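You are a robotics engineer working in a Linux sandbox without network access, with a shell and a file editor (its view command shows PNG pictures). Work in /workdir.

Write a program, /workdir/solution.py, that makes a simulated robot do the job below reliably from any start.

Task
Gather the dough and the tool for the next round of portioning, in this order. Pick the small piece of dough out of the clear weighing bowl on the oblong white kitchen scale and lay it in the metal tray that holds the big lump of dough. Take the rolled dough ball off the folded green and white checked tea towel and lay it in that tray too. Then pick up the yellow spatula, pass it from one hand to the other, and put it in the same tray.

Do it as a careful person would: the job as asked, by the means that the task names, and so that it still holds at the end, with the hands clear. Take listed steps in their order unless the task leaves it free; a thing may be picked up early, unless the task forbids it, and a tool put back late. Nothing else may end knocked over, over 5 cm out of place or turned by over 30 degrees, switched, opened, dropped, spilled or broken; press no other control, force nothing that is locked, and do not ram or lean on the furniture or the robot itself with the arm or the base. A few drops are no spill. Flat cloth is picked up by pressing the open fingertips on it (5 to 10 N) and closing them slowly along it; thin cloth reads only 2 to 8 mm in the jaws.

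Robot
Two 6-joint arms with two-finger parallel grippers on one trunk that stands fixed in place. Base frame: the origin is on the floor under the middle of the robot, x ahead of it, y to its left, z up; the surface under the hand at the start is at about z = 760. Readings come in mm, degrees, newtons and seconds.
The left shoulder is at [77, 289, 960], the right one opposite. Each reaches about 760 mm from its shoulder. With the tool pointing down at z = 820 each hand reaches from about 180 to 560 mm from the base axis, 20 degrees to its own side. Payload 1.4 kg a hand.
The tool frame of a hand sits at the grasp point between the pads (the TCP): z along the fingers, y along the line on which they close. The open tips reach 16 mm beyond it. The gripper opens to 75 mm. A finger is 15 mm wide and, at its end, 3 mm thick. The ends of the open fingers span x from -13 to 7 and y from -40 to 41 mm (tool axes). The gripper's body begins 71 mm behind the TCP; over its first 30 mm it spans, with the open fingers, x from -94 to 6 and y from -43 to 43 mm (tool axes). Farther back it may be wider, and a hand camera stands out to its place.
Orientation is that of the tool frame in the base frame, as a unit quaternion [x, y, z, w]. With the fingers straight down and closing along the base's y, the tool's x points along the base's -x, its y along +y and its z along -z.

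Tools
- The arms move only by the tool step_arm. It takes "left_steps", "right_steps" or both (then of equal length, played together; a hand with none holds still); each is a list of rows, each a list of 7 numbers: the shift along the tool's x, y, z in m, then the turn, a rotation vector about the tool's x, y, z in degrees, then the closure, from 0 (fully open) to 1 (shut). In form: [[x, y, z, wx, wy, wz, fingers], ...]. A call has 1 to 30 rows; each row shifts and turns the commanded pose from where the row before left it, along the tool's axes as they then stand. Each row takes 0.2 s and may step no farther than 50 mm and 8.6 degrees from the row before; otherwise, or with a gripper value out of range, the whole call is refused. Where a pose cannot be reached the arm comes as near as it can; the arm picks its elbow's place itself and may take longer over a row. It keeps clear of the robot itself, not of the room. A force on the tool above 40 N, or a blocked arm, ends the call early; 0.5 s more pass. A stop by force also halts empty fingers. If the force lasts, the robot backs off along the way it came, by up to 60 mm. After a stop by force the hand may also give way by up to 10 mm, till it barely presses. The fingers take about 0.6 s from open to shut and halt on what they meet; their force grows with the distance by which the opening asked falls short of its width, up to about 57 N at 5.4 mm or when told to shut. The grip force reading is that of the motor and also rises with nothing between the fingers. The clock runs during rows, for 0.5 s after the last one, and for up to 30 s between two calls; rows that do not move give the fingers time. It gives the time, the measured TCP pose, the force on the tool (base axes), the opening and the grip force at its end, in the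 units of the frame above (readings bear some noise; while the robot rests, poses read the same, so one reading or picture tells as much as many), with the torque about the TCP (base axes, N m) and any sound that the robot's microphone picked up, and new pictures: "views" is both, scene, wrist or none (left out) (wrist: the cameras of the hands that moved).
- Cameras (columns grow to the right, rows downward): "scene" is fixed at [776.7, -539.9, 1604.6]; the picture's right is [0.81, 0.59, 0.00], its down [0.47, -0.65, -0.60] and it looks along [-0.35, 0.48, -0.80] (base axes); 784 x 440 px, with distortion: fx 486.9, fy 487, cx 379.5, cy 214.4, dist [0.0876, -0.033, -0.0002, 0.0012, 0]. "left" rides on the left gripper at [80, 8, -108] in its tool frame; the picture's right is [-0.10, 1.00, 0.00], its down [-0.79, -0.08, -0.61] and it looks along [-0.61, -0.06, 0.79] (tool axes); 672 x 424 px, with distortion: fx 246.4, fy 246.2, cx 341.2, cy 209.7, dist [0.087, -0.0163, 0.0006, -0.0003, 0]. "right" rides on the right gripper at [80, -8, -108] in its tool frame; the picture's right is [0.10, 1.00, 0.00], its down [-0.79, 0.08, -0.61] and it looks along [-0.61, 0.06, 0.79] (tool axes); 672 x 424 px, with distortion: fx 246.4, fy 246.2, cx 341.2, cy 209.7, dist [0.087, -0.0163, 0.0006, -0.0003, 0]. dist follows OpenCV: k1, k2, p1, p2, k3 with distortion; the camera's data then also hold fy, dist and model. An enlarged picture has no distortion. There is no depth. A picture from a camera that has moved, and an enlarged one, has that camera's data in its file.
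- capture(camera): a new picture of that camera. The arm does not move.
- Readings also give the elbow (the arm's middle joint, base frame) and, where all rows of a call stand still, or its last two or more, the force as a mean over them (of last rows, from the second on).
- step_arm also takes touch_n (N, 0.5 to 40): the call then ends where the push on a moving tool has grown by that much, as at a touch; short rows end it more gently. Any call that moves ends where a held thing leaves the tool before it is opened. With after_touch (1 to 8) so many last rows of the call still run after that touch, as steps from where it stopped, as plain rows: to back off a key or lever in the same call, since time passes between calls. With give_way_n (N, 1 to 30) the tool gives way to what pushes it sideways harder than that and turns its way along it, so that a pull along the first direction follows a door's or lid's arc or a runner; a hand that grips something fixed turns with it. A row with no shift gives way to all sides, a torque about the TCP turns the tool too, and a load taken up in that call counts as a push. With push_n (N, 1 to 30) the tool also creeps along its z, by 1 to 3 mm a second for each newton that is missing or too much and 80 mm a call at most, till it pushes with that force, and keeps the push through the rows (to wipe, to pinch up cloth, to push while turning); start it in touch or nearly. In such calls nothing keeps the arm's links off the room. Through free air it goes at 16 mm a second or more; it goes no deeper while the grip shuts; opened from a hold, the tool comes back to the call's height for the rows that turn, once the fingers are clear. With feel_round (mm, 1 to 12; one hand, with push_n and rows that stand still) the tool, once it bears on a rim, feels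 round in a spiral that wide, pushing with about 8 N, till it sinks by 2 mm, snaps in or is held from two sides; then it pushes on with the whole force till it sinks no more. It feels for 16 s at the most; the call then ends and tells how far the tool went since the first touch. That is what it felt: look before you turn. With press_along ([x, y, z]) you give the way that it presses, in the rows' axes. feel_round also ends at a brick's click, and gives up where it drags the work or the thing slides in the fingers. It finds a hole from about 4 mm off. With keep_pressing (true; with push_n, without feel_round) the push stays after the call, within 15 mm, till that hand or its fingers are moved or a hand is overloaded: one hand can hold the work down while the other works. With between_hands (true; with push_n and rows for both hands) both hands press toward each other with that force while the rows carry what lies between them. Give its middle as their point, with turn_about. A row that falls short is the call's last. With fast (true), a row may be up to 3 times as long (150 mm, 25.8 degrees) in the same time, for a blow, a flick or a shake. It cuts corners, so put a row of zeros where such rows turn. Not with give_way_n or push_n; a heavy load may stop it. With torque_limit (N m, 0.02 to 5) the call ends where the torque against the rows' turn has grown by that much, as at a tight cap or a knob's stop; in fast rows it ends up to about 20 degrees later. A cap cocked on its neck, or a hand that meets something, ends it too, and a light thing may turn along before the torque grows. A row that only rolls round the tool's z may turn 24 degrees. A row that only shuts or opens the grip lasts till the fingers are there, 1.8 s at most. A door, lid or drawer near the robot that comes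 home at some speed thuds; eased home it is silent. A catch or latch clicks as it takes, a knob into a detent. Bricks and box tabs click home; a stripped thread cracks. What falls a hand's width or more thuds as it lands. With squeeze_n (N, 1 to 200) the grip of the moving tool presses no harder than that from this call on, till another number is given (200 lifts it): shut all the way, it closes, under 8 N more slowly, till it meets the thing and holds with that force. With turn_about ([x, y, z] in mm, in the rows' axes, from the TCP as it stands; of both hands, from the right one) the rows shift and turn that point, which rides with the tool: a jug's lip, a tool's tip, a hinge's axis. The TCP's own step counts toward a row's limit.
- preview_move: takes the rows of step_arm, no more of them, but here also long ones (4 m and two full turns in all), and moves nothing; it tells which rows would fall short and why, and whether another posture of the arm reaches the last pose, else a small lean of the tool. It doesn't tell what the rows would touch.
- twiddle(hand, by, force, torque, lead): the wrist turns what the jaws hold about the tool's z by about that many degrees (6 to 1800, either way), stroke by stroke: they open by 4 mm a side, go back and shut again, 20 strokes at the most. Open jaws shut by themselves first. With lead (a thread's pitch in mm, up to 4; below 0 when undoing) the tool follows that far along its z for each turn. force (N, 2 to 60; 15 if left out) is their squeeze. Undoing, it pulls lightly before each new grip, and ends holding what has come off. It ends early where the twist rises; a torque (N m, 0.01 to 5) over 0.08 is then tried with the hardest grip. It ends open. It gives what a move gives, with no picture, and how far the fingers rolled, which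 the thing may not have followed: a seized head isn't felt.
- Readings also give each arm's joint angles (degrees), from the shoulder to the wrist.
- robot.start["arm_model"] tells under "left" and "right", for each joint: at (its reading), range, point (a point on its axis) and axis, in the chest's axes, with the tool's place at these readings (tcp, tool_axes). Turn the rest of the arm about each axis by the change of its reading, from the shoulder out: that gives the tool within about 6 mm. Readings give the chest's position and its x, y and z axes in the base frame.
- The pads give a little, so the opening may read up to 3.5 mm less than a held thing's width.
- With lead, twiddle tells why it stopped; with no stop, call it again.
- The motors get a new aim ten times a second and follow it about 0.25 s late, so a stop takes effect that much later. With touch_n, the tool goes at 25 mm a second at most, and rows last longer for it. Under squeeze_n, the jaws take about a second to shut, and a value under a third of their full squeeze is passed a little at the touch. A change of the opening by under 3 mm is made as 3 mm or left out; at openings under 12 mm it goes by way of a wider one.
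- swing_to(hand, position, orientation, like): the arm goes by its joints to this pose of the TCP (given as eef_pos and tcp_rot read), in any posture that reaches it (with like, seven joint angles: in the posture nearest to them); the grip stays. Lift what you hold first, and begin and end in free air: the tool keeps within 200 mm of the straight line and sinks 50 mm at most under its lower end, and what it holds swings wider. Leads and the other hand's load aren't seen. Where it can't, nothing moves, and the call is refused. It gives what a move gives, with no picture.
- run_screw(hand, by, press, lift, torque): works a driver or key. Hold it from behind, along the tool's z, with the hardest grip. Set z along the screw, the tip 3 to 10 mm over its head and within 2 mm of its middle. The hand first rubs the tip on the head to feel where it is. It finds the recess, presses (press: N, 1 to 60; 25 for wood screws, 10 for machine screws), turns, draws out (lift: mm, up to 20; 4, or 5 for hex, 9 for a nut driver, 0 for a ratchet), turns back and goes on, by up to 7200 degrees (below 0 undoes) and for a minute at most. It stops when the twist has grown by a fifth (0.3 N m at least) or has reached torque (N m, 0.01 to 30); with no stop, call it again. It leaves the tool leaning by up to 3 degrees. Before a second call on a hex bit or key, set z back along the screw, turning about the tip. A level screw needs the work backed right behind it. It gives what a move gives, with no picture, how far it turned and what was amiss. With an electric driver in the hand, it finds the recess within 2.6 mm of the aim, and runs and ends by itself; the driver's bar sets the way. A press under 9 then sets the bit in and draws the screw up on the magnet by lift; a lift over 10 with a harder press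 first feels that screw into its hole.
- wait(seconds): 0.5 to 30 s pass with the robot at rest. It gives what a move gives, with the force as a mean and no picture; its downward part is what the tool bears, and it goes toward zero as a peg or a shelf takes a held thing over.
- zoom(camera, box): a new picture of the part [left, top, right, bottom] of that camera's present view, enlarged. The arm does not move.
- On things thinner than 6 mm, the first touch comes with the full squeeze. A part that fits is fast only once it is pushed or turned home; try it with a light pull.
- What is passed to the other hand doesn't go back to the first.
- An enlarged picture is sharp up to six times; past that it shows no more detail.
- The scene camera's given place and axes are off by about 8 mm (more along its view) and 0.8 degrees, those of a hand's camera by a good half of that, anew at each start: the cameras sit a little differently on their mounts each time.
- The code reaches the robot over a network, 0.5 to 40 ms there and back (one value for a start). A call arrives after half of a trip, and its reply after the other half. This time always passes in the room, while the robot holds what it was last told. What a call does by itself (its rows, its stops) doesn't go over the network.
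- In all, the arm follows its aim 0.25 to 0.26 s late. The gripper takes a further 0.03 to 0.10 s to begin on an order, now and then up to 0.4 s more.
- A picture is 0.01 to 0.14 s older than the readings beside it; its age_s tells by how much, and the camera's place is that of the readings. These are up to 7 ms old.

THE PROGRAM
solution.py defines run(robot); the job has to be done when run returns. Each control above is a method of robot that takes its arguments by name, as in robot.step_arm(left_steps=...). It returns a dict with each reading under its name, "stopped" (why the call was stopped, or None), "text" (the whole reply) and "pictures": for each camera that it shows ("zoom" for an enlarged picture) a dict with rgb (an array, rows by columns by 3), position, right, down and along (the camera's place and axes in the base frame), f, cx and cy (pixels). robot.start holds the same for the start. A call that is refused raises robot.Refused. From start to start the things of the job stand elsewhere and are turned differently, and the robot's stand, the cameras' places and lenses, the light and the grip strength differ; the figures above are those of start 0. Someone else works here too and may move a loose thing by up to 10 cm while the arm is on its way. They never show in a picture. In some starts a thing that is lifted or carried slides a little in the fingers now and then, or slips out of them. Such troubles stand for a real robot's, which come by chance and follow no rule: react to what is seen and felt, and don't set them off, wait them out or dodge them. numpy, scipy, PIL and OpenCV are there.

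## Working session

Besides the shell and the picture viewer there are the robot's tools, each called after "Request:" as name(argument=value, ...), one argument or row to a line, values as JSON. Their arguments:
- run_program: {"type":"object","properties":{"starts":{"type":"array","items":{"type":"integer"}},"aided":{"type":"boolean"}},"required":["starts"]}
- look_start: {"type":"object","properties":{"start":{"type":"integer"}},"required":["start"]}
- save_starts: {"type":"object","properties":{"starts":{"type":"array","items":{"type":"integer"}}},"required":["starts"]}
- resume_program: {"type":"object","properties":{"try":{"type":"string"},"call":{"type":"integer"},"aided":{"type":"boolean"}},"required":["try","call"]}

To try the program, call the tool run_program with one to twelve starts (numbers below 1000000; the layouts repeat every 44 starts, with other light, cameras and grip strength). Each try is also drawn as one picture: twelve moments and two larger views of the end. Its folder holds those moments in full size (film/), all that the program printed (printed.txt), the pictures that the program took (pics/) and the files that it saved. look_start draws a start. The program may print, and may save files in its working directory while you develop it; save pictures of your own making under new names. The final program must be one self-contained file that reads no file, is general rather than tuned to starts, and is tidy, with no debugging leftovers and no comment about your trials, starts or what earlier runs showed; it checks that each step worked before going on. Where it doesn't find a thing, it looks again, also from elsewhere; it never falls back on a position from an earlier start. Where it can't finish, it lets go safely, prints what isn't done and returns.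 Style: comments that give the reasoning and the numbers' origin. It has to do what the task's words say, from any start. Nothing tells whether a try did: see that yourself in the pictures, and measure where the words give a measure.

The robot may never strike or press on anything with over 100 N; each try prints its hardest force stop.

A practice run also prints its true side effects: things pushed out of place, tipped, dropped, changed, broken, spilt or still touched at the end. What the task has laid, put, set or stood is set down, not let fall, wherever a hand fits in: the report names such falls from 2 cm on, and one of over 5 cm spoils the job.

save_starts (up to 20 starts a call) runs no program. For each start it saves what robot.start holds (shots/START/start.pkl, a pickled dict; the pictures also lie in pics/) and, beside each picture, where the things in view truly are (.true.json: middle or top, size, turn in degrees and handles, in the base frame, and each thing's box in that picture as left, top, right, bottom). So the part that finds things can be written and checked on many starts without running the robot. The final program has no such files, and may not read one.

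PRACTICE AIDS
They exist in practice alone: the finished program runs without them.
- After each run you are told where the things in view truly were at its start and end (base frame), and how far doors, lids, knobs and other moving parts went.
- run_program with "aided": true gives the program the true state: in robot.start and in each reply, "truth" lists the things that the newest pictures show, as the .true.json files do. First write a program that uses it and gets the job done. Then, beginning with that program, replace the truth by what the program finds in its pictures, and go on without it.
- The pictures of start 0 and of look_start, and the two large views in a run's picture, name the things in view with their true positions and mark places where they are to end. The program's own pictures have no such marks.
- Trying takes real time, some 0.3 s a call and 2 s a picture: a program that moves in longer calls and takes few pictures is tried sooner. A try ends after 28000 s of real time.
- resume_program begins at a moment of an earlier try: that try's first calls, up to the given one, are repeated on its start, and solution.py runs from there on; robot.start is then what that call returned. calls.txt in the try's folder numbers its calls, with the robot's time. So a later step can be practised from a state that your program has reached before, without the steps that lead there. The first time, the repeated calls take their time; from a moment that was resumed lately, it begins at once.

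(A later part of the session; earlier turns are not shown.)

```bash
cd /workdir; cat src/c_calib.py src/d_find.py src/e_eyes.py
```

```text
# ---------------------------------------------------------------- calibration
# A hand lies some degrees and up to 20 mm from where it is read, and the cameras sit askew.
# A Kalman filter estimates these errors together with the places of landmarks (bits of dough,
# the towel's checks, the spatula's ends): every picture that shows some of them improves both.

GATE = 14.0                            # 99.9 % of the chi-square distribution in two dimensions

# Standard deviations. A camera's turn (3) and shift (3) on its mount come first in both.
SCENE_ERRORS = np.array([0.55] * 3 + [4.5, 4.5, 9.0])
ARM_ERRORS = np.array([0.35] * 3 + [3.0, 3.0, 7.0]
                      + [1.0, 1.0, 1.0, 3.5, 3.5, 3.5]      # joint offsets
                      + [0.0, 0.05, 0.2, 0.2, 0.0, 0.0]     # give, degrees per N m
                      + [0.5, 0.5, 0.0, 10.0, 6.0, 6.0])    # turn and shift of the arm's base
MOUNT, OFFSETS, GIVE, BASE = slice(0, 6), slice(6, 12), slice(12, 18), slice(18, 24)
USUAL_GIVE = np.array([0.0, 0.04, 0.6, 0.25, 0.0, 0.0])
PLAY = np.array([0.13] * 3 + [0.5] * 3)        # how far the gears let a hand stray at one reading
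# What the model leaves out, as a drift for each 100 degrees that the joints travel.
DRIFT = np.r_[np.zeros(6), [0.05] * 3, [0.2] * 3, np.zeros(9), [0.7] * 3]


def small_pose(errors):
    return errors[3:], Rotation.from_rotvec(errors[:3], degrees=True).as_matrix()


def bearings(rays):
    """Two numbers for a ray that stay close to angles in radians all over a wide picture."""
    return 2 * rays[..., :2] / (1 + rays[..., 2:])


def bearings_of(points, camera):
    return bearings(unit((points - camera[0]) @ camera[1]))


def pair_up(expected, cov, seen, allowed):
    """The likeliest pairing of expected bearings (n, 2; covariance cov) with seen ones (m, 2).

    The balls lie in a grid, so the nearest is often the wrong one. Each plausible first pair is
    therefore tried; it narrows down the others, which are then added, the best first.
    """
    n = len(expected)

    def gains(mean, cov, free):
        blocks = cov.reshape(n, 2, n, 2)[range(n), :, range(n)]
        off = seen[None] - mean[:, None]
        chi2 = np.einsum("nmi,nij,nmj->nm", off, np.linalg.inv(blocks + 1e-12 * np.eye(2)), off)
        # The log odds against a stray blob, of which there may be 30 to the steradian.
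        odds = -0.5 * (chi2 + np.linalg.slogdet(blocks)[1][:, None]) - np.log(2 * np.pi * 30)
        return np.where(free & (chi2 < GATE), odds, -np.inf)

    first = gains(expected, cov, allowed)
    pairings, tried = [], set()
    for pair in map(tuple, np.argwhere(first > -np.inf)):
        if pair in tried:
            continue
        mean, left, free, odds, score, pairs = expected, cov, allowed.copy(), first, 0.0, []
        while not pairs or odds[pair] > 0:
            mark, blob = pair
            rows = slice(2 * mark, 2 * mark + 2)
            gain = left[:, rows] @ np.linalg.inv(left[rows, rows])
            mean = mean + (gain @ (seen[blob] - mean[mark])).reshape(n, 2)
            left = left - gain @ left[rows]
            free[mark], free[:, blob] = False, False
            score += odds[pair]
            pairs.append(pair)
            odds = gains(mean, left, free)
            pair = np.unravel_index(odds.argmax(), odds.shape)
        tried.update(pairs)
        pairings.append((score, pairs))
    best, pairs = max(pairings, default=(0.0, []))
    rival = max((score for score, others in pairings
                 if len(set(others) & set(pairs)) < len(others) / 2), default=0.0)
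    return pairs if best > max(rival, 0.0) + 3 else []


def slopes(function, x):
    """The derivatives of a function's result by each entry of x, along a new last axis."""
    value = function(x)
    return np.stack([function(x + step) - value for step in 1e-3 * np.eye(len(x))], -1) / 1e-3


class Calibration:
    PARTS = {"scene": slice(0, 6), "left": slice(6, 30), "right": slice(30, 54)}
    MARKS = 54                         # where the landmarks' places begin in the state

    def __init__(self, start):
        self.state = np.zeros(self.MARKS)
        self.cov = np.diag(np.r_[SCENE_ERRORS, ARM_ERRORS, ARM_ERRORS] ** 2)
        self.last_joints = {hand: joints_read(start, hand) for hand in SIDE}
        self.mount = {name: camera_pose(picture) for name, picture in start["pictures"].items()}
        for hand, q in self.last_joints.items():
            self.mount[hand] = chained(undone(forward_kinematics(hand, q)), self.mount[hand])
        self.kinds, self.sizes, self.blurs = [], [], []      # one entry for each landmark

    @property
    def marks(self):
        return self.state[self.MARKS:].reshape(-1, 3)

    def errors(self, name):
        return self.state[self.PARTS[name]]

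    def doubt(self, hand):
        """How uncertain the wrist's offsets still are, in degrees."""
        return np.sqrt(self.cov.diagonal()[self.PARTS[hand]][OFFSETS][3:].max())

    @staticmethod
    def base_error(hand, errors):
        shift, rot = small_pose(errors[BASE])
        return shift + arm_base(hand) - rot @ arm_base(hand), rot

    @staticmethod
    def joint_error(q, errors):
        return errors[OFFSETS] + (USUAL_GIVE + errors[GIVE]) * gravity_torques(q)

    def true_pose(self, hand, q, errors=None):
        """Where the hand really is when its joints read q."""
        errors = self.errors(hand) if errors is None else errors
        return chained(self.base_error(hand, errors),
                       forward_kinematics(hand, q + self.joint_error(q, errors)))

    def joints_for(self, hand, pose):
        """What the joints read when the hand is really at a pose (or at each of a stack)."""
        errors = self.errors(hand)
        true = inverse_kinematics(hand, chained(undone(self.base_error(hand, errors)), pose))
        return true - self.joint_error(true - self.joint_error(true, errors), errors)

    def mounted(self, name, errors=None):
        """A camera's pose on its hand, or the scene camera's in the room."""
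        errors = self.errors(name) if errors is None else errors
        return chained(self.mount[name], small_pose(errors[MOUNT]))

    def camera(self, view, errors=None):
        if view.camera == "scene":
            return self.mounted("scene", errors)
        return chained(self.true_pose(view.camera, view.joints, errors),
                       self.mounted(view.camera, errors))

    def add_mark(self, spot, level, level_error):
        """Make a landmark of a spot whose level is known; sight() then has to pin it down."""
        self.state = np.r_[self.state, spot.at(level)]
        self.cov = np.pad(self.cov, (0, 3))
        self.cov[-3:, -3:] = np.diag([50.0, 50.0, level_error]) ** 2
        self.kinds.append(spot.kind)
        self.sizes.append(spot.size(level))
        # The middle of a ball shows alike from all sides, that of other things within 1 mm.
        self.blurs.append(0.4 if spot.kind == "dough" and spot.slimness < 1.15 else 1.0)
        return len(self.kinds) - 1

    def forget(self, mark):
        self.kinds[mark] = None

    def plausible(self, jacobian, noise, surprise):
        cov = jacobian @ self.cov @ jacobian.T + noise
        return surprise @ np.linalg.solve(cov, surprise) < GATE * len(surprise) / 2

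    def corrected(self, jacobian, noise, surprise):
        """The Kalman step: the new state and covariance."""
        cov = jacobian @ self.cov @ jacobian.T + noise
        gain = np.linalg.solve(cov, jacobian @ self.cov).T
        return self.state + gain @ surprise, self.cov - gain @ cov @ gain.T

    def expect(self, view, state):
        """The landmarks' bearings, linearised at a state: values, Jacobian and noise."""
        part, marks = self.PARTS[view.camera], state[self.MARKS:].reshape(-1, 3)
        camera, n = self.camera(view, state[part]), len(marks)
        by_errors = slopes(lambda e: bearings_of(marks, self.camera(view, e)).ravel(), state[part])
        by_places = slopes(lambda shift: bearings_of(marks + shift, camera), np.zeros(3))
        jacobian = np.zeros((2 * n, len(state)))
        jacobian[:, part], jacobian[:, self.MARKS:] = by_errors, block_diag(*by_places)
        play = by_errors[:, MOUNT] * PLAY * (view.camera != "scene")
        blur = np.hypot(self.blurs / np.linalg.norm(marks - camera[0], axis=1), 0.4 / view.f)
        expected = bearings_of(marks, camera) + (jacobian @ (self.state - state)).reshape(n, 2)
        return expected, jacobian, play @ play.T + np.diag(np.repeat(blur, 2) ** 2)

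    def sight(self, view, given=None):
        """Take in a view's spots, paired with landmarks as given or else as is likeliest."""
        spots = list(given.values()) if given else [s for s in view.spots if s.whole]
        if not spots or not self.kinds:
            return
        if view.camera != "scene":
            part = np.arange(self.MARKS)[self.PARTS[view.camera]]
            travel = np.linalg.norm(view.joints - self.last_joints[view.camera])
            self.cov[part, part] += DRIFT ** 2 * travel / 100
            self.last_joints[view.camera] = view.joints
        view.pose = self.camera(view)
        away = self.marks - view.pose[0]
        sizes = np.outer(np.linalg.norm(away, axis=1), [s.radius for s in spots])
        allowed = np.array([[s.kind == kind and (kind != "dough" or 0.8 < size / own < 1.25)
                             for s, size in zip(spots, row)]
                            for kind, own, row in zip(self.kinds, self.sizes, sizes)])
        allowed &= (unit(away) @ view.pose[1][:, 2] > 0.3)[:, None]
        seen, state = bearings(np.array([s.ray for s in spots])), self.state
        unsure = view.camera != "scene" and self.doubt(view.camera) > 2.5
        for _ in range(3 if unsure else 2):    # a hand's first picture may be 8 degrees off
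            expected, jacobian, noise = self.expect(view, state)
            pairs = [(mark, i) for i, mark in enumerate(given)] if given else pair_up(
                expected, jacobian @ self.cov @ jacobian.T + noise, seen, allowed)
            if len(pairs) < (5 if unsure and not given else 1):
                return
            marks, which = np.array(pairs).T
            rows = (2 * marks[:, None] + [0, 1]).ravel()
            step = jacobian[rows], noise[np.ix_(rows, rows)], (seen[which] - expected[marks]).ravel()
            if given and not self.plausible(*step):
                return
            state, cov = self.corrected(*step)
        self.state, self.cov = state, cov
        view.paired.update({mark: spots[i] for mark, i in pairs})
        view.pose = self.camera(view)

    def sight_own(self, hand, point, ray):
        """Take in the ray on which a hand's camera sees a point of that same hand."""
        def expected(errors):
            return bearings_of(point, self.mounted(hand, errors))

        jacobian = np.zeros((2, len(self.state)))
        jacobian[:, self.PARTS[hand]] = slopes(expected, self.errors(hand))
        noise = np.eye(2) * 0.003 ** 2         # three quarters of a pixel
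        surprise = bearings(ray) - expected(self.errors(hand))
        if self.plausible(jacobian, noise, surprise):
            self.state, self.cov = self.corrected(jacobian, noise, surprise)


# ---------------------------------------------------------------- the things and their shapes
# Sizes are measured from top-down pictures. A thing that lies level has a "lie": x, y and yaw.

def level_pose(lie, z):
    return np.array([lie[0], lie[1], z]), turn(Z, lie[2])


def own_plane(lie, points):
    """The x and y of points in a level thing's own frame."""
    return ((points[..., :2] - lie[:2]) @ turn(Z, lie[2])[:2, :2]).T


# The spatula's frame: the origin in the middle of its length, x toward the ring, z up.
SPATULA_LEVEL = TABLE + 3.5            # the handle is 7 thick and 11.6 wide
SPATULA_ENDS = np.array([[-91.5, 0, -2.0], [77.5, 0, 0]])     # blade's tip, ring's middle
SPATULA = np.vstack([block((-91, -17), (-20, 20), (-3.5, 0)), block((-17, 65), (-6, 6), (-3.5, 3.5)),
                     block((65, 91), (-12, 12), (-3.5, 3.5))])


def off_spatula(origin, rays):
    """By how much rays from one origin (all in the spatula's frame) miss it; below 0 they hit."""
    def crossing(z):
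        return (origin + rays * (z - origin[2]) / rays[:, 2:]).T[:2]

    def off_box(x, y, start, end, half_width, corner):
        x, y = abs(x - (start + end) / 2) - (end - start) / 2 + corner, abs(y) - half_width + corner
        return np.hypot(x.clip(0), y.clip(0)) + np.maximum(x, y).clip(None, 0) - corner

    misses = []
    for face in (-1, 1):
        x, y = crossing(-2 + 1.3 * face)
        misses.append(off_box(x, y, -91.5, -16.5, 20, np.where(x < -55, 15, 5)))
        misses.append(off_box(*crossing(3.5 * face), -41, 66, 5.8, 0))
        x, y = crossing(1.5 * face)
        misses.append(abs(np.hypot(x - 77.5, y) - 10.4) - 3.1)
    return np.min(misses, 0)


def yellow_outline(view, keep):
    """Rays through the edge of the yellow patches, where keep(rays) holds and nothing cuts them."""
    edge = view.yellow & ~ndimage.binary_erosion(view.yellow)
    rows, columns = np.nonzero(edge & ~ndimage.binary_dilation(view.hidden, iterations=2))
    if not len(rows):
        return np.zeros((0, 3))
    rays = view.rays(np.column_stack([columns, rows]))
    rays = rays[keep(rays)]
    return rays[::len(rays) // 400 + 1]


def fit_spatula(outlines, guess, play):
    """Fit the spatula to outlines [(view, rays)], near a guess and within play (3 turns, 3 shifts).

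    Returns the pose and the share of the outline that it explains.
    """
    def misses(x):
        pose = chained(guess, small_pose(x[:6] * play))
        out = []
        for view, rays in outlines:
            origin, rot = chained(undone(pose), view.pose)
            pixel = np.linalg.norm(origin) / view.f
            out.append(off_spatula(origin, rays @ rot.T) / pixel + 0.7 + 0.25 * x[6])
        return np.concatenate(out)

    def weighed(x, width):
        # The edges of things in front of it fall inside the outline, so big misses count little.
        # Neighbouring pixels err alike, so each counts as a third.
        miss = misses(x)
        return np.r_[np.sign(miss) * width * np.sqrt(np.log1p((miss / width) ** 2)) / 3, x]

    x = np.zeros(7)                    # the last is by how much blur has fattened the patch
    for width in (6.0, 1.0):
        x = least_squares(weighed, x, args=(width,), max_nfev=25, ftol=1e-4).x
    return chained(guess, small_pose(x[:6] * play)), np.mean(abs(misses(x)) < 2)


def find_spatula(view, level=SPATULA_LEVEL, play=(1, 1, 20, 30, 30, 3)):
    """The pose of the spatula, lying about level, or None."""
    labels, _ = ndimage.label(ndimage.binary_dilation(view.yellow, iterations=2))
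    found = ndimage.value_indices(labels * view.yellow, ignore_value=0).values()
    for rows, columns in sorted(found, key=lambda patch: -len(patch[0]))[:2]:
        points = view.on_level(view.rays(np.column_stack([columns, rows])), level)
        middle = points.mean(0)
        axis = np.linalg.svd(points - middle, full_matrices=False)[2][0]
        along = (points - middle) @ axis
        rays = yellow_outline(view, lambda r: np.linalg.norm(
            view.on_level(r, level) - middle, axis=1) < 170)
        if len(rays) < 50 or not 70 < np.ptp(along) < 260:
            continue
        # Either end may be the blade, and either may be hidden.
        fits = [fit_spatula([(view, rays)], (middle + axis * (end - 91 * np.sign(end)),
                                             turn(Z, atan2(axis[1], axis[0]) + flip)), np.array(play))
                for flip in (0, 180)
                for end in (along.min(), along.max())[:1 if np.ptp(along) > 170 else 2]]
        pose, share = max(fits, key=lambda fit: fit[1])
        if share > 0.75:
            return pose
    return None


class Rim:
    """The outline of a tray's or bowl's rim: a superellipse of some power at some level."""

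    def __init__(self, half_length, half_width, power, level):
        self.half, self.power, self.level = np.array([half_length, half_width]), power, level
        angles = np.arange(0, 360, 2.5)
        points = np.array([cos(angles), sin(angles)])
        self.points = (points / self.share(*points)).T
        dx, dy = (np.roll(self.points, 1, 0) - np.roll(self.points, -1, 0)).T
        self.normals = atan2(dx, -dy)
        self.period = 90 if half_length == half_width else 180

    def share(self, x, y):
        """How far out points of its own plane lie: 0 in the middle, 1 at the rim."""
        return (abs(x / self.half[0]) ** self.power
                + abs(y / self.half[1]) ** self.power) ** (1 / self.power)

    def edges(self, views, around, reach):
        """A top-down map (1 mm) of the edges at the rim's level: e ** (2i * their direction)."""
        x, y = np.meshgrid(*[np.arange(-reach, reach + 1.0)] * 2, indexing="ij")
        points = np.stack([x + around[0], y + around[1], 0 * x + self.level], -1)
        total, count = 0, 0
        for view in views:
            image = np.log(view.sample(view.grey, points) + 0.1)
            gx, gy = (ndimage.gaussian_filter(image, 1.0, order=o) for o in ((1, 0), (0, 1)))
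            edge = ndimage.gaussian_filter((gx + 1j * gy) ** 2, 1.3)
            # Faint edges count nearly as much as strong ones; 1 % of brightness per mm is half.
            shown = ndimage.binary_erosion(view.shows(points), iterations=3)
            total, count = total + shown * edge / (abs(edge) + 0.01 ** 2), count + shown
        return total / np.maximum(count, 1)

    def fit(self, views, inside, reach):
        """The lie, within reach of a point, at which most of the rim shows, and how much (0 to 1)."""
        span = int(reach + np.linalg.norm(self.points, axis=1).max()) + 15
        edges = self.edges(views, inside, span)

        def best(image, shifts, yaws):
            scores = []
            for yaw in yaws:
                points = self.points @ turn(Z, yaw)[:2, :2].T
                x, y = np.rint(shifts.T[:, :, None] + points.T[:, None] + span).astype(int)
                agreement = (image[x, y] * np.exp(-2j * np.radians(self.normals + yaw))).real
                scores.append((agreement * abs(agreement) ** 2).mean(1))
            scores = np.array(scores)
            return [(scores[i, j], shifts[j], yaws[i]) for i, j in enumerate(scores.argmax(1))]

        def square(half, step):
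            return np.column_stack(combinations(*[np.arange(-half, half + 0.1, step)] * 2))

        rough = best(ndimage.gaussian_filter(edges, 1.5), square(reach, 4), range(0, self.period, 3))
        fine = [fit for _, shift, yaw in sorted(rough, key=lambda fit: -fit[0])[:6]
                for fit in best(edges, shift + square(4, 1), yaw + np.arange(-1.5, 2, 0.5))]
        score, shift, yaw = max(fine, key=lambda fit: fit[0])
        return np.r_[inside[:2] + shift, yaw], score


TRAY = Rim(144.0, 144.0, 30, TABLE + 27)
BOWL = Rim(124.0, 90.5, 2.8, TABLE + 104)


# ---------------------------------------------------------------- looking

# The beam that carries the arms overhangs the table.
BEAM_FRONT, BEAM_END, BEAM_TOP = 157.0, 433.0, 853.0
BEAM = block((-76, BEAM_FRONT), (-BEAM_END, BEAM_END), (787, BEAM_TOP), step=25)


def on_towel(spot):
    """Whether green checks show on a ring round a bit of dough."""
    rings = spot.at(TOWEL + DOUGH_MIDDLE) + np.vstack([25 * CIRCLE, 30 * CIRCLE, 35 * CIRCLE])
    return spot.view.sample(spot.view.green, rings).mean() > 0.1


class Eyes:
    """Takes the pictures and keeps the calibration up to date with them."""

    def __init__(self, robot, calibration, arms):
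        self.robot, self.calibration, self.arms = robot, calibration, arms
        self.white = {name: white_of(p["rgb"]) for name, p in robot.start["pictures"].items()}

    def take(self, camera, picture=None):
        """A new view (or one of a picture just taken), not yet used for the calibration."""
        picture = picture or self.robot.capture(camera=camera)["pictures"][camera]
        joints = self.arms[camera].joints if camera in self.arms else None
        view = View(camera, joints, picture, self.white[camera])
        view.pose = self.calibration.camera(view)
        for hand, arm in self.arms.items():
            if camera in (hand, "scene"):
                for part in hand_parts(arm.opening):
                    view.hide(placed(arm.pose, part))
        if camera == "scene":
            view.hide(BEAM)
        view.spots = dough_blobs(view) + towel_checks(view)
        return view

    def look(self, camera):
        view = self.take(camera)
        self.calibration.sight(view)
        return view

    def refreshed(self, views):
        """Earlier views, placed by the calibration as it now stands."""
        for view in views:
            view.pose = self.calibration.camera(view)
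        return views

    def learn(self, view):
        """Use a view of the undisturbed table, and make landmarks of what is new in it."""
        calibration = self.calibration
        view.pose = calibration.camera(view)
        rough = view.camera != "scene" and calibration.doubt(view.camera) > 2.5
        spatula = find_spatula(view, play=(5, 5, 20, 30, 30, 20) if rough else (1, 1, 20, 30, 30, 4))
        if spatula is not None and view.shows(placed(spatula, SPATULA_ENDS)).all():
            rays = unit((placed(spatula, SPATULA_ENDS) - view.pose[0]) @ view.pose[1])
            view.spots += [Spot(kind, view, ray) for kind, ray in zip(("blade", "ring"), rays)]
        calibration.sight(view)
        if view.camera != "scene" and len(view.paired) < 5:
            return
        new = {}
        for spot in view.spots:
            level = self.level_of(spot)
            known = calibration.marks[[kind == spot.kind for kind in calibration.kinds]]
            if spot.whole and level and (spot.miss(known) > 16).all():
                new[calibration.add_mark(spot, *level)] = spot
        if new:
            calibration.sight(view, new)

    @staticmethod
    def level_of(spot):
        """A spot's level and the doubt in it, if its kind and surroundings tell them."""
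        if spot.kind == "check":
            return TOWEL - 6, 2.0       # the cloth's middle lies lower than its folds
        if spot.kind != "dough":
            return SPATULA_LEVEL + SPATULA_ENDS[int(spot.kind == "ring"), 2], 0.8
        level = TRAY_FLOOR + DOUGH_MIDDLE
        if spot.slimness > 1.3 or not 11 < spot.size(level) < 16.5:
            return None
        if on_towel(spot):
            return TOWEL + DOUGH_MIDDLE, 1.5
        company = sum(s.kind == "dough" and s.miss(spot.at(level)) < 90 for s in spot.view.spots)
        return (level, 1.0) if company >= 3 else None

    def find_fingertips(self, views):
        """Fix the camera's place on its hand by the open fingers, which stay dark in all views."""
        view, hand = views[0], views[0].camera
        brightest = np.max([v.grey / np.percentile(v.grey, 85) for v in views], 0).clip(0, 0.7)
        for sign in (-1, 1):
            view.pose = self.calibration.mounted(hand)
            points = finger(OPEN, sign)
            end = points[points[:, 2] > -12]
            tip = end[end[:, 2] > 5].mean(0)
            # The finger's end as it should look, drawn eight times as fine, and sought 24 px round.
            corner = view.pixels(tip).astype(int) - [14, 20]
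            outline = cv2.convexHull(((view.pixels(end) - corner + 0.5) * 8).astype("i"))
            drawing = cv2.fillConvexPoly(np.ones((256, 224), np.float32), outline, 0)
            drawing = cv2.resize(drawing, (28, 32), interpolation=cv2.INTER_AREA)
            left, top = corner - 24
            window = brightest[top:top + 80, left:left + 76].astype(np.float32)
            match = cv2.matchTemplate(window, drawing, cv2.TM_CCOEFF_NORMED)
            _, likeness, _, best = cv2.minMaxLoc(ndimage.zoom(match, 193 / 49))
            if likeness > 0.8:
                seen = view.rays(view.pixels(tip) + np.array(best) / 4 - 24)[0]
                self.calibration.sight_own(hand, tip, seen)
        self.refreshed(views)
```

```bash
cd /workdir; cat dev/t_far.py dev/t_far2.py dev/t_plan.py dev/wrap.py dev/replay.py dev/build.py dev/show.py; ls dev runs
```

```text
from t_plan import *
import core
def parts(side):
    ys=(-20,20) if side==0 else sorted((side*-2,side*20)); y2=(-13,13) if side==0 else sorted((side*3,side*13))
    cam=np.array([87,0,-117.5])+block((-11,11),ys,(-9,9))@turn(Y,-37.5).T
    return [finger(0,1),finger(0,-1),PALM,MOTOR,block((-15,80),y2,(-124,-114)),cam]
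def plan(arm,room,middle,radius,focus,side,margin=13):
    H=np.vstack(parts(side)); S=np.zeros_like(H); S[:2*len(finger(0,1)),1]=np.repeat([.5,-.5],len(finger(0,1)))
    N=np.interp(np.linalg.norm(H-TIP*Z,axis=1),[8,30,70],[1.0,4.0,10.0])
    head,tilt,bank=combinations(np.arange(-120,121,5),np.arange(-36,67,2),np.arange(-20,21,5))
    x,y,_=middle-arm_base(arm.hand)
    rots=turn(Z,atan2(y,x)+head)@turn(X,bank)@turn(Y,-tilt)@DOWN
    closing=rots[:,:,1]; extra=2*(np.hypot(radius,closing@focus)-radius); opening=2*radius+extra+margin
    # middle on the bisector of the pad, depth q from its edges
    q=np.arange(7,0,-0.5)
    best=None
    corners=np.array([[-4,0,TIP],[6.5,0,TIP]])
    held=np.column_stack([np.minimum(6.5-q,1.0),0*q,TIP-q])
    low=((corners[None]-held[:,None])[None]@rots[:,2][:,None,:,None])[...,0].min(-1)-((opening/2+2.6)*abs(closing[:,2]))[:,None]
    ok=low>-8.5; k=ok.argmax(1)
    poses=middle-rotated(rots,held[k]),rots
    costs=strain(arm,poses)+0.02*abs(tilt)+0.004*abs(head)+0.2*extra+0.25*(7-q[k])**2
    costs[~ok.any(1)]=np.inf
    crowd=lambda i:(N-room.gap(placed(picked(poses,i),H+np.multiply.outer(opening[i],S)))).max(-1).clip(0)
    b,c=cheapest(costs,crowd)
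    if b is None: return np.inf,''
    W=placed(picked(poses,b),H+opening[b]*S); j=(N-room.gap(W)).argmax()
    return c,'c%.1f crowd %.1f q%.1f head %d tilt %d bank %d extra %.0f at %s'%(c,crowd(np.array([b]))[0],q[k[b]],head[b],tilt[b],bank[b],extra[b],H[j])
if __name__=='__main__':
  for i in map(int,sys.argv[1:]):
    s,T,R,t0,a,arms,room=setup(i); c=np.array(T['dough piece']['centre']); h=min(SIDE,key=lambda h:np.linalg.norm(c-arm_base(h))); f=R@[12.5,11,0]
    lie=room.bowl.copy(); u=unit((c-arm_base(h))*[1,1,0])
    for shift in (0,15,30):
        room.bowl=lie-shift*u; room.redraw()
        print(i,h[0],shift,plan(arms[h],room,c-shift*u,11.3,f,0)[1],'|',plan(arms[h],room,c-shift*u,11.3,f,SIDE[h])[1],flush=True)
        if i not in (25,17,7,5): break
from t_far import *
for i in map(int,sys.argv[2:]):
    s,T,R,t0,a,arms,room=setup(i); c=np.array(T['dough piece']['centre']); h=min(SIDE,key=lambda h:np.linalg.norm(c-arm_base(h))); f=R@[12.5,11,0]
    lie=room.bowl.copy(); m=np.r_[lie[:2],0]; u=unit((m-arm_base(h))*[1,1,0]); shift=float(sys.argv[1])
    for rot in (-90,-60,-45,-25,0,25,45,60,90):
        room.bowl=lie-shift*u+[0,0,rot]; room.redraw(); cc=m+turn(Z,rot)@(c-m)-shift*u
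        print(i,h[0],shift,rot,'D%.0f'%np.linalg.norm((cc-arm_base(h))[:2]),plan(arms[h],room,cc,11.3,turn(Z,rot)@f,SIDE[h])[1],flush=True)
import sys; sys.path.insert(0,'/workdir/dev')
from core import *
import pickle,types,time
from truecam import things,truecam,world
np.set_printoptions(precision=0,suppress=True,linewidth=190)
def setup(i):
    s=pickle.load(open(f'/workdir/shots/{i}/start.pkl','rb')); T=things(i); R,t0,a=world(i); cal=Calibration(s); rob=types.SimpleNamespace(start=s)
    for h in SIDE: cal.state[cal.PARTS[h]][GIVE]=-USUAL_GIVE
    arms={h:Arm(rob,cal,h) for h in SIDE}; p=truecam(i); v=View('scene',None,p,white_of(p['rgb']))
    room=Room(); w=lambda x,y,yaw: np.r_[(R@[x,y,0]+t0)[:2],yaw+a]
    room.trays=[Tray(w(608,-81,4),[v]),Tray(w(566,226,3),[v])]; room.bowl=w(622,-379,36)
    room.checks=np.array([R@[355+x,-205+y,0]+t0 for x in range(-55,56,22) for y in range(-55,56,22)]); room.redraw()
    return s,T,R,t0,a,arms,room
def describe(h,pose):
    q=inverse_kinematics(h,pose); return np.r_[90-steepness(pose[1][:,2]),steepness(pose[1][:,1]),q[4:]]
if __name__=='__main__':
  for i in (list(map(int,sys.argv[1:])) or range(40)):
    s,T,R,t0,a,arms,room=setup(i); t=time.time(); o=[]
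    for n,ax in (('dough piece',R@[cos(36),sin(36),0]*12),('dough ball',np.zeros(3))):
        c=np.array(T[n]['centre']); P=[(*plan_dough_grip(arms[h],room,c,ax),h) for h in SIDE]; cost,pose,op,h=min(P,key=lambda p:p[0])
        held=(c-pose[0])@pose[1]; pc,pp=plan_dough_place(arms[h],room,room.trays[0],held,None)
        o+=[h[0],round(np.linalg.norm((c-arm_base(h))[:2])),'c%.1f'%cost,'crowd %.1f'%room.crowding(pose,op),describe(h,pose),'z%.0f'%held[2],'place %.1f'%pc,'|']
    print(i,*o,round(time.time()-t,1),flush=True)


# ======== development only: logging and recording ========
import pickle as _pk, time as _tm, traceback as _tb, functools as _ft
np.set_printoptions(precision=1, suppress=True, linewidth=200)
_LOG = open("log.txt", "w")
_N = [0]
_TRUTH = {}
_REC = []
def _log(*a):
    print(f"[{_N[0]}]", *a, file=_LOG, flush=True)
def _note(r):
    for t in r.get("truth") or []:
        if "centre" not in t: continue
        c = np.array(t["centre"], float); n = t["name"]
        if n in ("dough piece", "dough ball"):
            _TRUTH.setdefault("dough", {})[tuple(c.round())] = _N[0]
        else:
            _TRUTH[n] = t
class _Robot:
    def __init__(s, robot):
        s._r, s.start, s.Refused = robot, robot.start, robot.Refused
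        _note(robot.start); _REC.append(("start", {}, robot.start))
    def __getattr__(s, name):
        f = getattr(s._r, name)
        def call(**k):
            r = f(**k); _N[0] += 1; _note(r); _REC.append((name, k, r))
            if name == "step_arm":
                h = "left" if "left_steps" in k else "right"
                _log("   step", h[0], len(k[h + "_steps"]), "rows ->", np.array(r[h + "_eef_pos"]), "F", np.array(r[h + "_force"]), "w", r[h + "_gripper_width"], "gf", r[h + "_grasp_force"],
                     r["stopped"] or "", *[f"{q}: {v}" for q, v in r.items() if "reach" in q or "sound" in q or "short" in q or "heard" in q])
            elif name == "capture":
                _log("   capture", k["camera"])
            return r
        return call
def _near(p):
    d = _TRUTH.get("dough")
    if not d: return ""
    last = max(d.values()); c = np.array([k for k, v in d.items() if v == last])
    return "err %s" % (p - c[np.linalg.norm(c - p, axis=1).argmin()])
def _sp(pose):
    t = _TRUTH.get("spatula")
    s = "%s yaw %.1f x.z %.2f y.z %.2f" % (pose[0], atan2(-pose[1][1, 0], -pose[1][0, 0]), pose[1][2, 0], pose[1][2, 1])
    return s + (" err %s true yaw %s" % (pose[0] - t["centre"], t.get("yaw")) if t else "")
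def _wrap(owner, name, after):
    f = getattr(owner, name) if not isinstance(owner, dict) else owner[name]
    @_ft.wraps(f)
    def g(*a, **k):
        t = _tm.process_time(); r = f(*a, **k)
        try: _log(name, after(r, *a, **k), "(%.1fs)" % (_tm.process_time() - t))
        except Exception as e: _log(name, "log error", repr(e))
        return r
    if isinstance(owner, dict): owner[name] = g
    else: setattr(owner, name, g)
def _desc(arm, pose):
    return "" if pose is None else "%s %s tilt %.0f q %s" % (arm.hand, pose[0], 90 - steepness(pose[1][:, 2]), arm.calibration.joints_for(arm.hand, pose).round())
_G = globals()
_wrap(Eyes, "learn", lambda r, s, v: (v.camera, len(v.spots), len(v.paired), len(s.calibration.marks), [round(float(s.calibration.doubt(h)), 2) for h in SIDE]))
_wrap(Eyes, "look", lambda v, s, c: (c, len(v.spots), len(v.paired)))
_wrap(Rim, "fit", lambda r, s, v, i, reach: "%s %s reach %s -> %s %.2f" % ("tray" if s is TRAY else "bowl", v[0].camera, reach, r[0], r[1]))
_wrap(Dough, "spot", lambda r, s, v, **k: "%s %s %s mark %s used %s %s %s" % (s.name, v.camera, r, s.mark, s.mark in v.paired, s.place, _near(s.place)) + (" size %.1f slim %.2f" % (v.paired[s.mark].size(s.place[2]), v.paired[s.mark].slimness) if s.mark in v.paired else ""))
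_wrap(Spatula, "spot", lambda r, s, v, **k: "%s %s %s" % (v.camera, r, _sp(s.lying)))
_wrap(Spatula, "fitted", lambda r, s, v, g, p: "%s " % v[0].camera + ("None" if r is None else "%s change %s %s" % (_sp(r), chained(undone(g), r)[0], Rotation.from_matrix(g[1].T @ r[1]).as_rotvec(degrees=True))))
_wrap(Arm, "settle", lambda r, s, p, **k: "%s miss %s rot %s" % (s.hand, s.pose[0] - p[0], Rotation.from_matrix(s.pose[1] @ p[1].T).as_rotvec(degrees=True)))
_wrap(Arm, "go", lambda r, s, p, *a, **k: "      miss %s" % (s.pose[0] - p[0]))
_wrap(Dough, "follow_grip", lambda r, s: "%s %s" % (r, s.held_at))
_wrap(Spatula, "follow_grip", lambda r, s: "%s grip %s %s" % (r, s.grip[0], s.grip[1][:, 2] * 57))
_wrap(_G, "travel", lambda r, arm, room, goal: "%s miss %s" % (_desc(arm, goal), arm.pose[0] - goal[0]))
_wrap(_G, "plan_dough_grip", lambda r, arm, room, m, ra, ax: "%.1f %s radius %.1f focus %s" % (r[0], _desc(arm, r[1]), ra, ax) + (" crowd %.1f open %.0f" % (room.crowding(r[1], r[2]), r[2]) if r[1] else ""))
_wrap(_G, "plan_dough_place", lambda r, arm, room, t, h, k: "%.1f %s held %s" % (r[0], _desc(arm, r[1]), h))
_wrap(_G, "plan_pass", lambda r, *a: "%s give %s take %s meet %s" % (r[0].hand, r[1][0], r[2][0], r[3][0]))
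_wrap(Thing, "deliver", lambda r, s: s.name + " done")
_wrap(Bench, "withdraw", lambda r, s: "")
_run = run
def run(robot):
    try:
        _run(_Robot(robot))
    except Exception:
        print(_tb.format_exc()[-900:]); _log(_tb.format_exc())
    _log("cpu", _tm.process_time())
    _pk.dump(_REC, open("rec.pkl", "wb"))
"""replay(run, hook): run the run's own solution.py on its recorded replies; hook(n, name, kwargs, reply, G) after each call"""
import pickle, sys, numpy as np, io, contextlib
class Done(BaseException): pass
def replay(run, hook=None, upto=10**9, src=None):
    rec=pickle.load(open(f'/workdir/runs/{run}/rec.pkl','rb'))
    txt=open(src or f'/workdir/runs/{run}/solution.py').read().split('# ======== development only')[0]
    G={'__name__':'sol'}; exec(compile(txt,'sol','exec'),G)
    init=G['Bench'].__init__
    def bi(s,robot): G['B']=s; init(s,robot)
    G['Bench'].__init__=bi
    di=G['Dough'].__init__
    def dd(s,*a,**k): G.setdefault('D',[]).append(s); di(s,*a,**k)
    G['Dough'].__init__=dd
    class R:
        Refused=type('Refused',(Exception,),{}); start=rec[0][2]; n=0
        def __getattr__(s,name):
            def call(**k):
                if hook: hook(s.n,rec,G)      # state after call n
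                s.n+=1
                if s.n>upto or s.n>=len(rec): raise Done
                assert rec[s.n][0]==name,(s.n,name,rec[s.n][0])
                return rec[s.n][2]
            return call
    try: G['run'](R())
    except Done: pass
    return G,rec
def truth(rec,n,name,near=None):
    for i in range(n,-1,-1):
        ts=[t for t in rec[i][2].get('truth') or [] if t['name']==name and 'centre' in t]
        if near is not None: ts=[t for t in ts if np.linalg.norm(np.array(t['centre'])-near)<40]
        if ts: return ts[0],i
    return None,None
import glob,sys
txt=''.join(open(f).read() for f in sorted(glob.glob('/workdir/src/*.py')))
open('/workdir/dev/core.py','w').write(txt)
if len(sys.argv)>1:
    open('/workdir/solution.py','w').write(txt+(open('/workdir/dev/wrap.py').read() if sys.argv[1]=='dev' else ''))
import sys,re
# show.py run from to [all] : compact log
run=sys.argv[1]; a,b=int(sys.argv[2]),int(sys.argv[3]); full=len(sys.argv)>4
for l in open(f'/workdir/runs/{run}/log.txt'):
    m=re.match(r'\[(\d+)\] (.*)',l)
    if not m: print(l.rstrip()); continue
    n,t=int(m.group(1)),m.group(2)
    if not a<=n<=b: continue
    t=re.sub(r' \(0\.\ds\)$','',t); t=re.sub(r'\s+',' ',t).strip().replace('[ ','[').replace('the piece of dough','piece').replace('the dough ball','ball')
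    if t.startswith('capture') or (not full and (t.startswith(('go miss','look','learn')) or (t.startswith('step') and re.search(r'gf [-\d.]+$',t)))): continue
    print(n,t[:210])
dev:
__pycache__
an1.py
an2.py
an3.py
an4.py
an5.py
an6.py
ba.py
ba_19_left.txt
ba_19_right.txt
ba_24_left.txt
ba_24_right.txt
ba_31_left.txt
ba_31_right.txt
build.py
camerr.py
cmd2.py
cmd3.py
cmdtrack.py
col.py
core.py
crop.py
exp1.py
exp2.py
fitmodel.py
fitmodel2.py
fric.py
fric2.py
k0.py
kin.py
m1.png
m2.png
mont.py
montage.py
mv.py
replay.py
search.py
show.py
t1.py
t_blob.py
t_cal.py
t_far.py
t_far2.py
t_geo.py
t_hist.py
t_plan.py
t_rim.py
t_spat.py
t_spplan.py
t_tip.py
t_tip2.py
tab.py
truecam.py
wrap.py

runs:
003_start1
004_start6
005_start1
006_start19
006_start24
006_start31
007_start0
008_start0
009_start0
010_start0
010_start3
011_start0
011_start3
012_start0
013_start13
013_start16
013_start2
013_start4
013_start5
013_start7
014_start0
015_start0
016_start0
```

```bash
cd /workdir; ls shots | head -60 | tr '\n' ' '; ls shots/5 shots/5/pics; cat dev/truecam.py; cat dev/exp2.py; ls runs/013_start5 | head; ls runs/013_start5/pics | wc -l
```

```text
0 1 10 11 12 13 14 15 16 17 18 19 2 20 21 22 23 24 25 26 27 28 29 3 30 31 32 33 34 35 36 37 38 39 4 5 6 7 8 9 shots/5:
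pics
start.pkl

shots/5/pics:
000_left.json
000_left.png
000_left.true.json
000_right.json
000_right.png
000_right.true.json
000_scene.json
000_scene.png
000_scene.true.json
import pickle,json,numpy as np,cv2
from scipy.spatial.transform import Rotation as Rot
from scipy.optimize import least_squares
from camerr import proj
def things(i):
    T={}
    for c in ('scene','left','right'):
        for t in json.load(open(f'/workdir/shots/{i}/pics/000_{c}.true.json'))['things']:
            n=t['name']
            if n=='dough ball' and t['centre'][2]<780: continue
            if n=='dough piece' and t['centre'][2]<790: continue
            if n=='work tray' and 'top' in t: n='floor'
            T.setdefault(n,t)
    return T
def world(i):
    "R,t taking start-0 coordinates to start i"
    T=things(i); a=T['work tray']['yaw']+86
    R=Rot.from_euler('z',a,degrees=True).as_matrix()
    return R,np.array(T['dough piece']['centre'])-R@[643,-336,812],a
def truecam(i,c='scene'):
    s=pickle.load(open(f'/workdir/shots/{i}/start.pkl','rb')); p=s['pictures'][c]
    T=[t for t in json.load(open(f'/workdir/shots/{i}/pics/000_{c}.true.json'))['things'] if 'box' in t and (t['name'].startswith('dough') or 'button' in t['name'])]
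    T=[t for t in T if t['box'][0]>0 and t['box'][1]>0 and t['box'][2]<p['rgb'].shape[1]-1 and t['box'][3]<p['rgb'].shape[0]-1]
    P=np.array([t['centre'] for t in T]); U=np.array([[(t['box'][0]+t['box'][2])/2,(t['box'][1]+t['box'][3])/2] for t in T])
    R0=np.array([p['right'],p['down'],p['along']]).T
    f=lambda v: np.r_[(proj(p,P,Rot.from_rotvec(v[:3],degrees=True).as_matrix()@R0,p['position']+v[3:])-U).ravel(),v[3:]/15]
    v=least_squares(f,np.zeros(6),loss='soft_l1').x
    q=dict(p); R=Rot.from_rotvec(v[:3],degrees=True).as_matrix()@R0
    q.update(position=p['position']+v[3:],right=R[:,0],down=R[:,1],along=R[:,2]); return q

def _run(robot):
    bench = Bench(robot); bench.survey(); arm = bench.arms["right"]
    bench.room.bowl, place = bench.search("the bowl with the piece of dough", bench.find_bowl); bench.room.redraw()
    shots = []
    for place, head in (([490., -330, 895], -15), ([520., -250, 900], -52), ([470., -450, 895], 30)):
        place = np.array(place); bench.move(arm, (place, turn(Z, head) @ turn(Y, -72) @ DOWN))
        v = bench.eyes.look("right"); c = v.pixels(np.r_[bench.room.bowl[:2], 825]).astype(int)
        z = robot.zoom(camera="right", box=[int(c[0]) - 150, max(int(c[1]) - 95, 0), int(c[0]) + 150, int(c[1]) + 95])["pictures"]["zoom"]
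        shots.append((z, bench.room.bowl, v.pose, camera_pose(_REC[-2][2]["pictures"]["right"])))
    _pk.dump(shots, open("shots.pkl", "wb"))
calls.txt
film
film.png
log.txt
pics
printed.txt
rec.pkl
solution.py
22
```

View /workdir/start0/pics/000_scene.png

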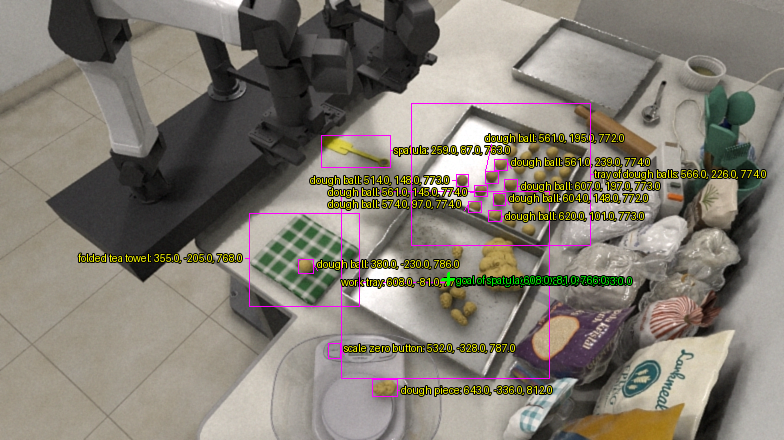

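```bash
cd /workdir; python dev/show.py 013_start16 0 200 all | cut -c1-170 | grep -v "step\|go miss"; ls runs/013_start16/pics; cat dev/mont.py
```

```text
1 travel left [223. 463. 1020.] tilt 0 q [45. 1. 92. 85. -0. -0.] miss [-0.6 0.7 -1.3]
2 travel right [223. -463. 1020.] tilt 0 q [-45. 1. 92. 85. -0. 0.] miss [1.2 0.5 -0.8]
3 learn ('scene', 32, 16, 16, [3.5, 3.5])
4 travel left [300.9 -44. 970. ] tilt 10 q [-55. 35. 57. 75. 0. -0.] miss [0.2 -2.1 4.2]
6 travel left [251.5 -226.2 940. ] tilt 33 q [-71. 47. 46. 53. 16. 46.] miss [2.1 0. 2.5]
8 travel left [323.8 -76.8 940. ] tilt 18 q [-53. 42. 51. 73. -15. -47.] miss [-2.1 1.6 -3.6]
9 learn ('left', 10, 0, 16, [3.5, 3.5])
9 learn ('left', 11, 0, 16, [3.51, 3.5])
9 learn ('left', 9, 0, 16, [3.51, 3.5])
9 learn ('left', 7, 0, 16, [3.52, 3.5])
10 travel left [305.1 -225.7 1000. ] tilt 40 q [-65. 49. 33. 54. -0. 0.] miss [1.6 0.4 -1.7]
11 learn ('left', 14, 0, 16, [3.52, 3.5])
12 travel left [244.7 -207.4 940. ] tilt 20 q [-65. 48. 45. 64. -2. 75.] miss [-0.5 0.9 0.4]
13 learn ('left', 14, 0, 16, [3.53, 3.5])
15 travel left [358.3 -126. 940. ] tilt 20 q [-60. 41. 56. 59. 2. -75.] miss [-0.8 -1.3 1.5]
16 learn ('left', 13, 0, 16, [3.53, 3.5])
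20 travel left [223. 463. 1020.] tilt 0 q [45. 1. 92. 85. -0. -0.] miss [1.6 -0.5 2. ]
20 withdraw
20 cpu 5.097630472
000_left.json
000_left.png
000_right.json
000_right.png
000_scene.json
000_scene.png
004_scene.json
004_scene.png
007_left.json
007_left.png
009_left.json
009_left.png
012_left.json
012_left.png
014_left.json
014_left.png
017_left.json
017_left.png
021_left.json
021_left.png
import sys,cv2,numpy as np
# mont.py out cols width files...
out,cols,w=sys.argv[1],int(sys.argv[2]),int(sys.argv[3])
ims=[]
for f in sys.argv[4:]:
    im=cv2.imread(f); h=int(w*0.63)
    s=min(w/im.shape[1],h/im.shape[0])
    im=cv2.resize(im,None,fx=s,fy=s,interpolation=cv2.INTER_AREA if s<1 else cv2.INTER_CUBIC)
    c=np.zeros((h,w,3),np.uint8); c[:im.shape[0],:im.shape[1]]=im[:h,:w]
    p=f.split('/'); cv2.putText(c,(p[-3][:14]+'/' if len(p)>2 else '')+p[-1][:-4],(3,14),0,0.45,(0,0,255),1)
    ims.append(c)
while len(ims)%cols: ims.append(ims[0]*0)
cv2.imwrite(out,np.vstack([np.hstack(ims[i:i+cols]) for i in range(0,len(ims),cols)]))
```

```bash
cd /workdir; P=runs/013_start16/pics; python dev/mont.py dev/m1.png 2 700 $P/004_scene.png $P/007_left.png $P/014_left.png $P/021_left.png
```

```text
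(no output)
```

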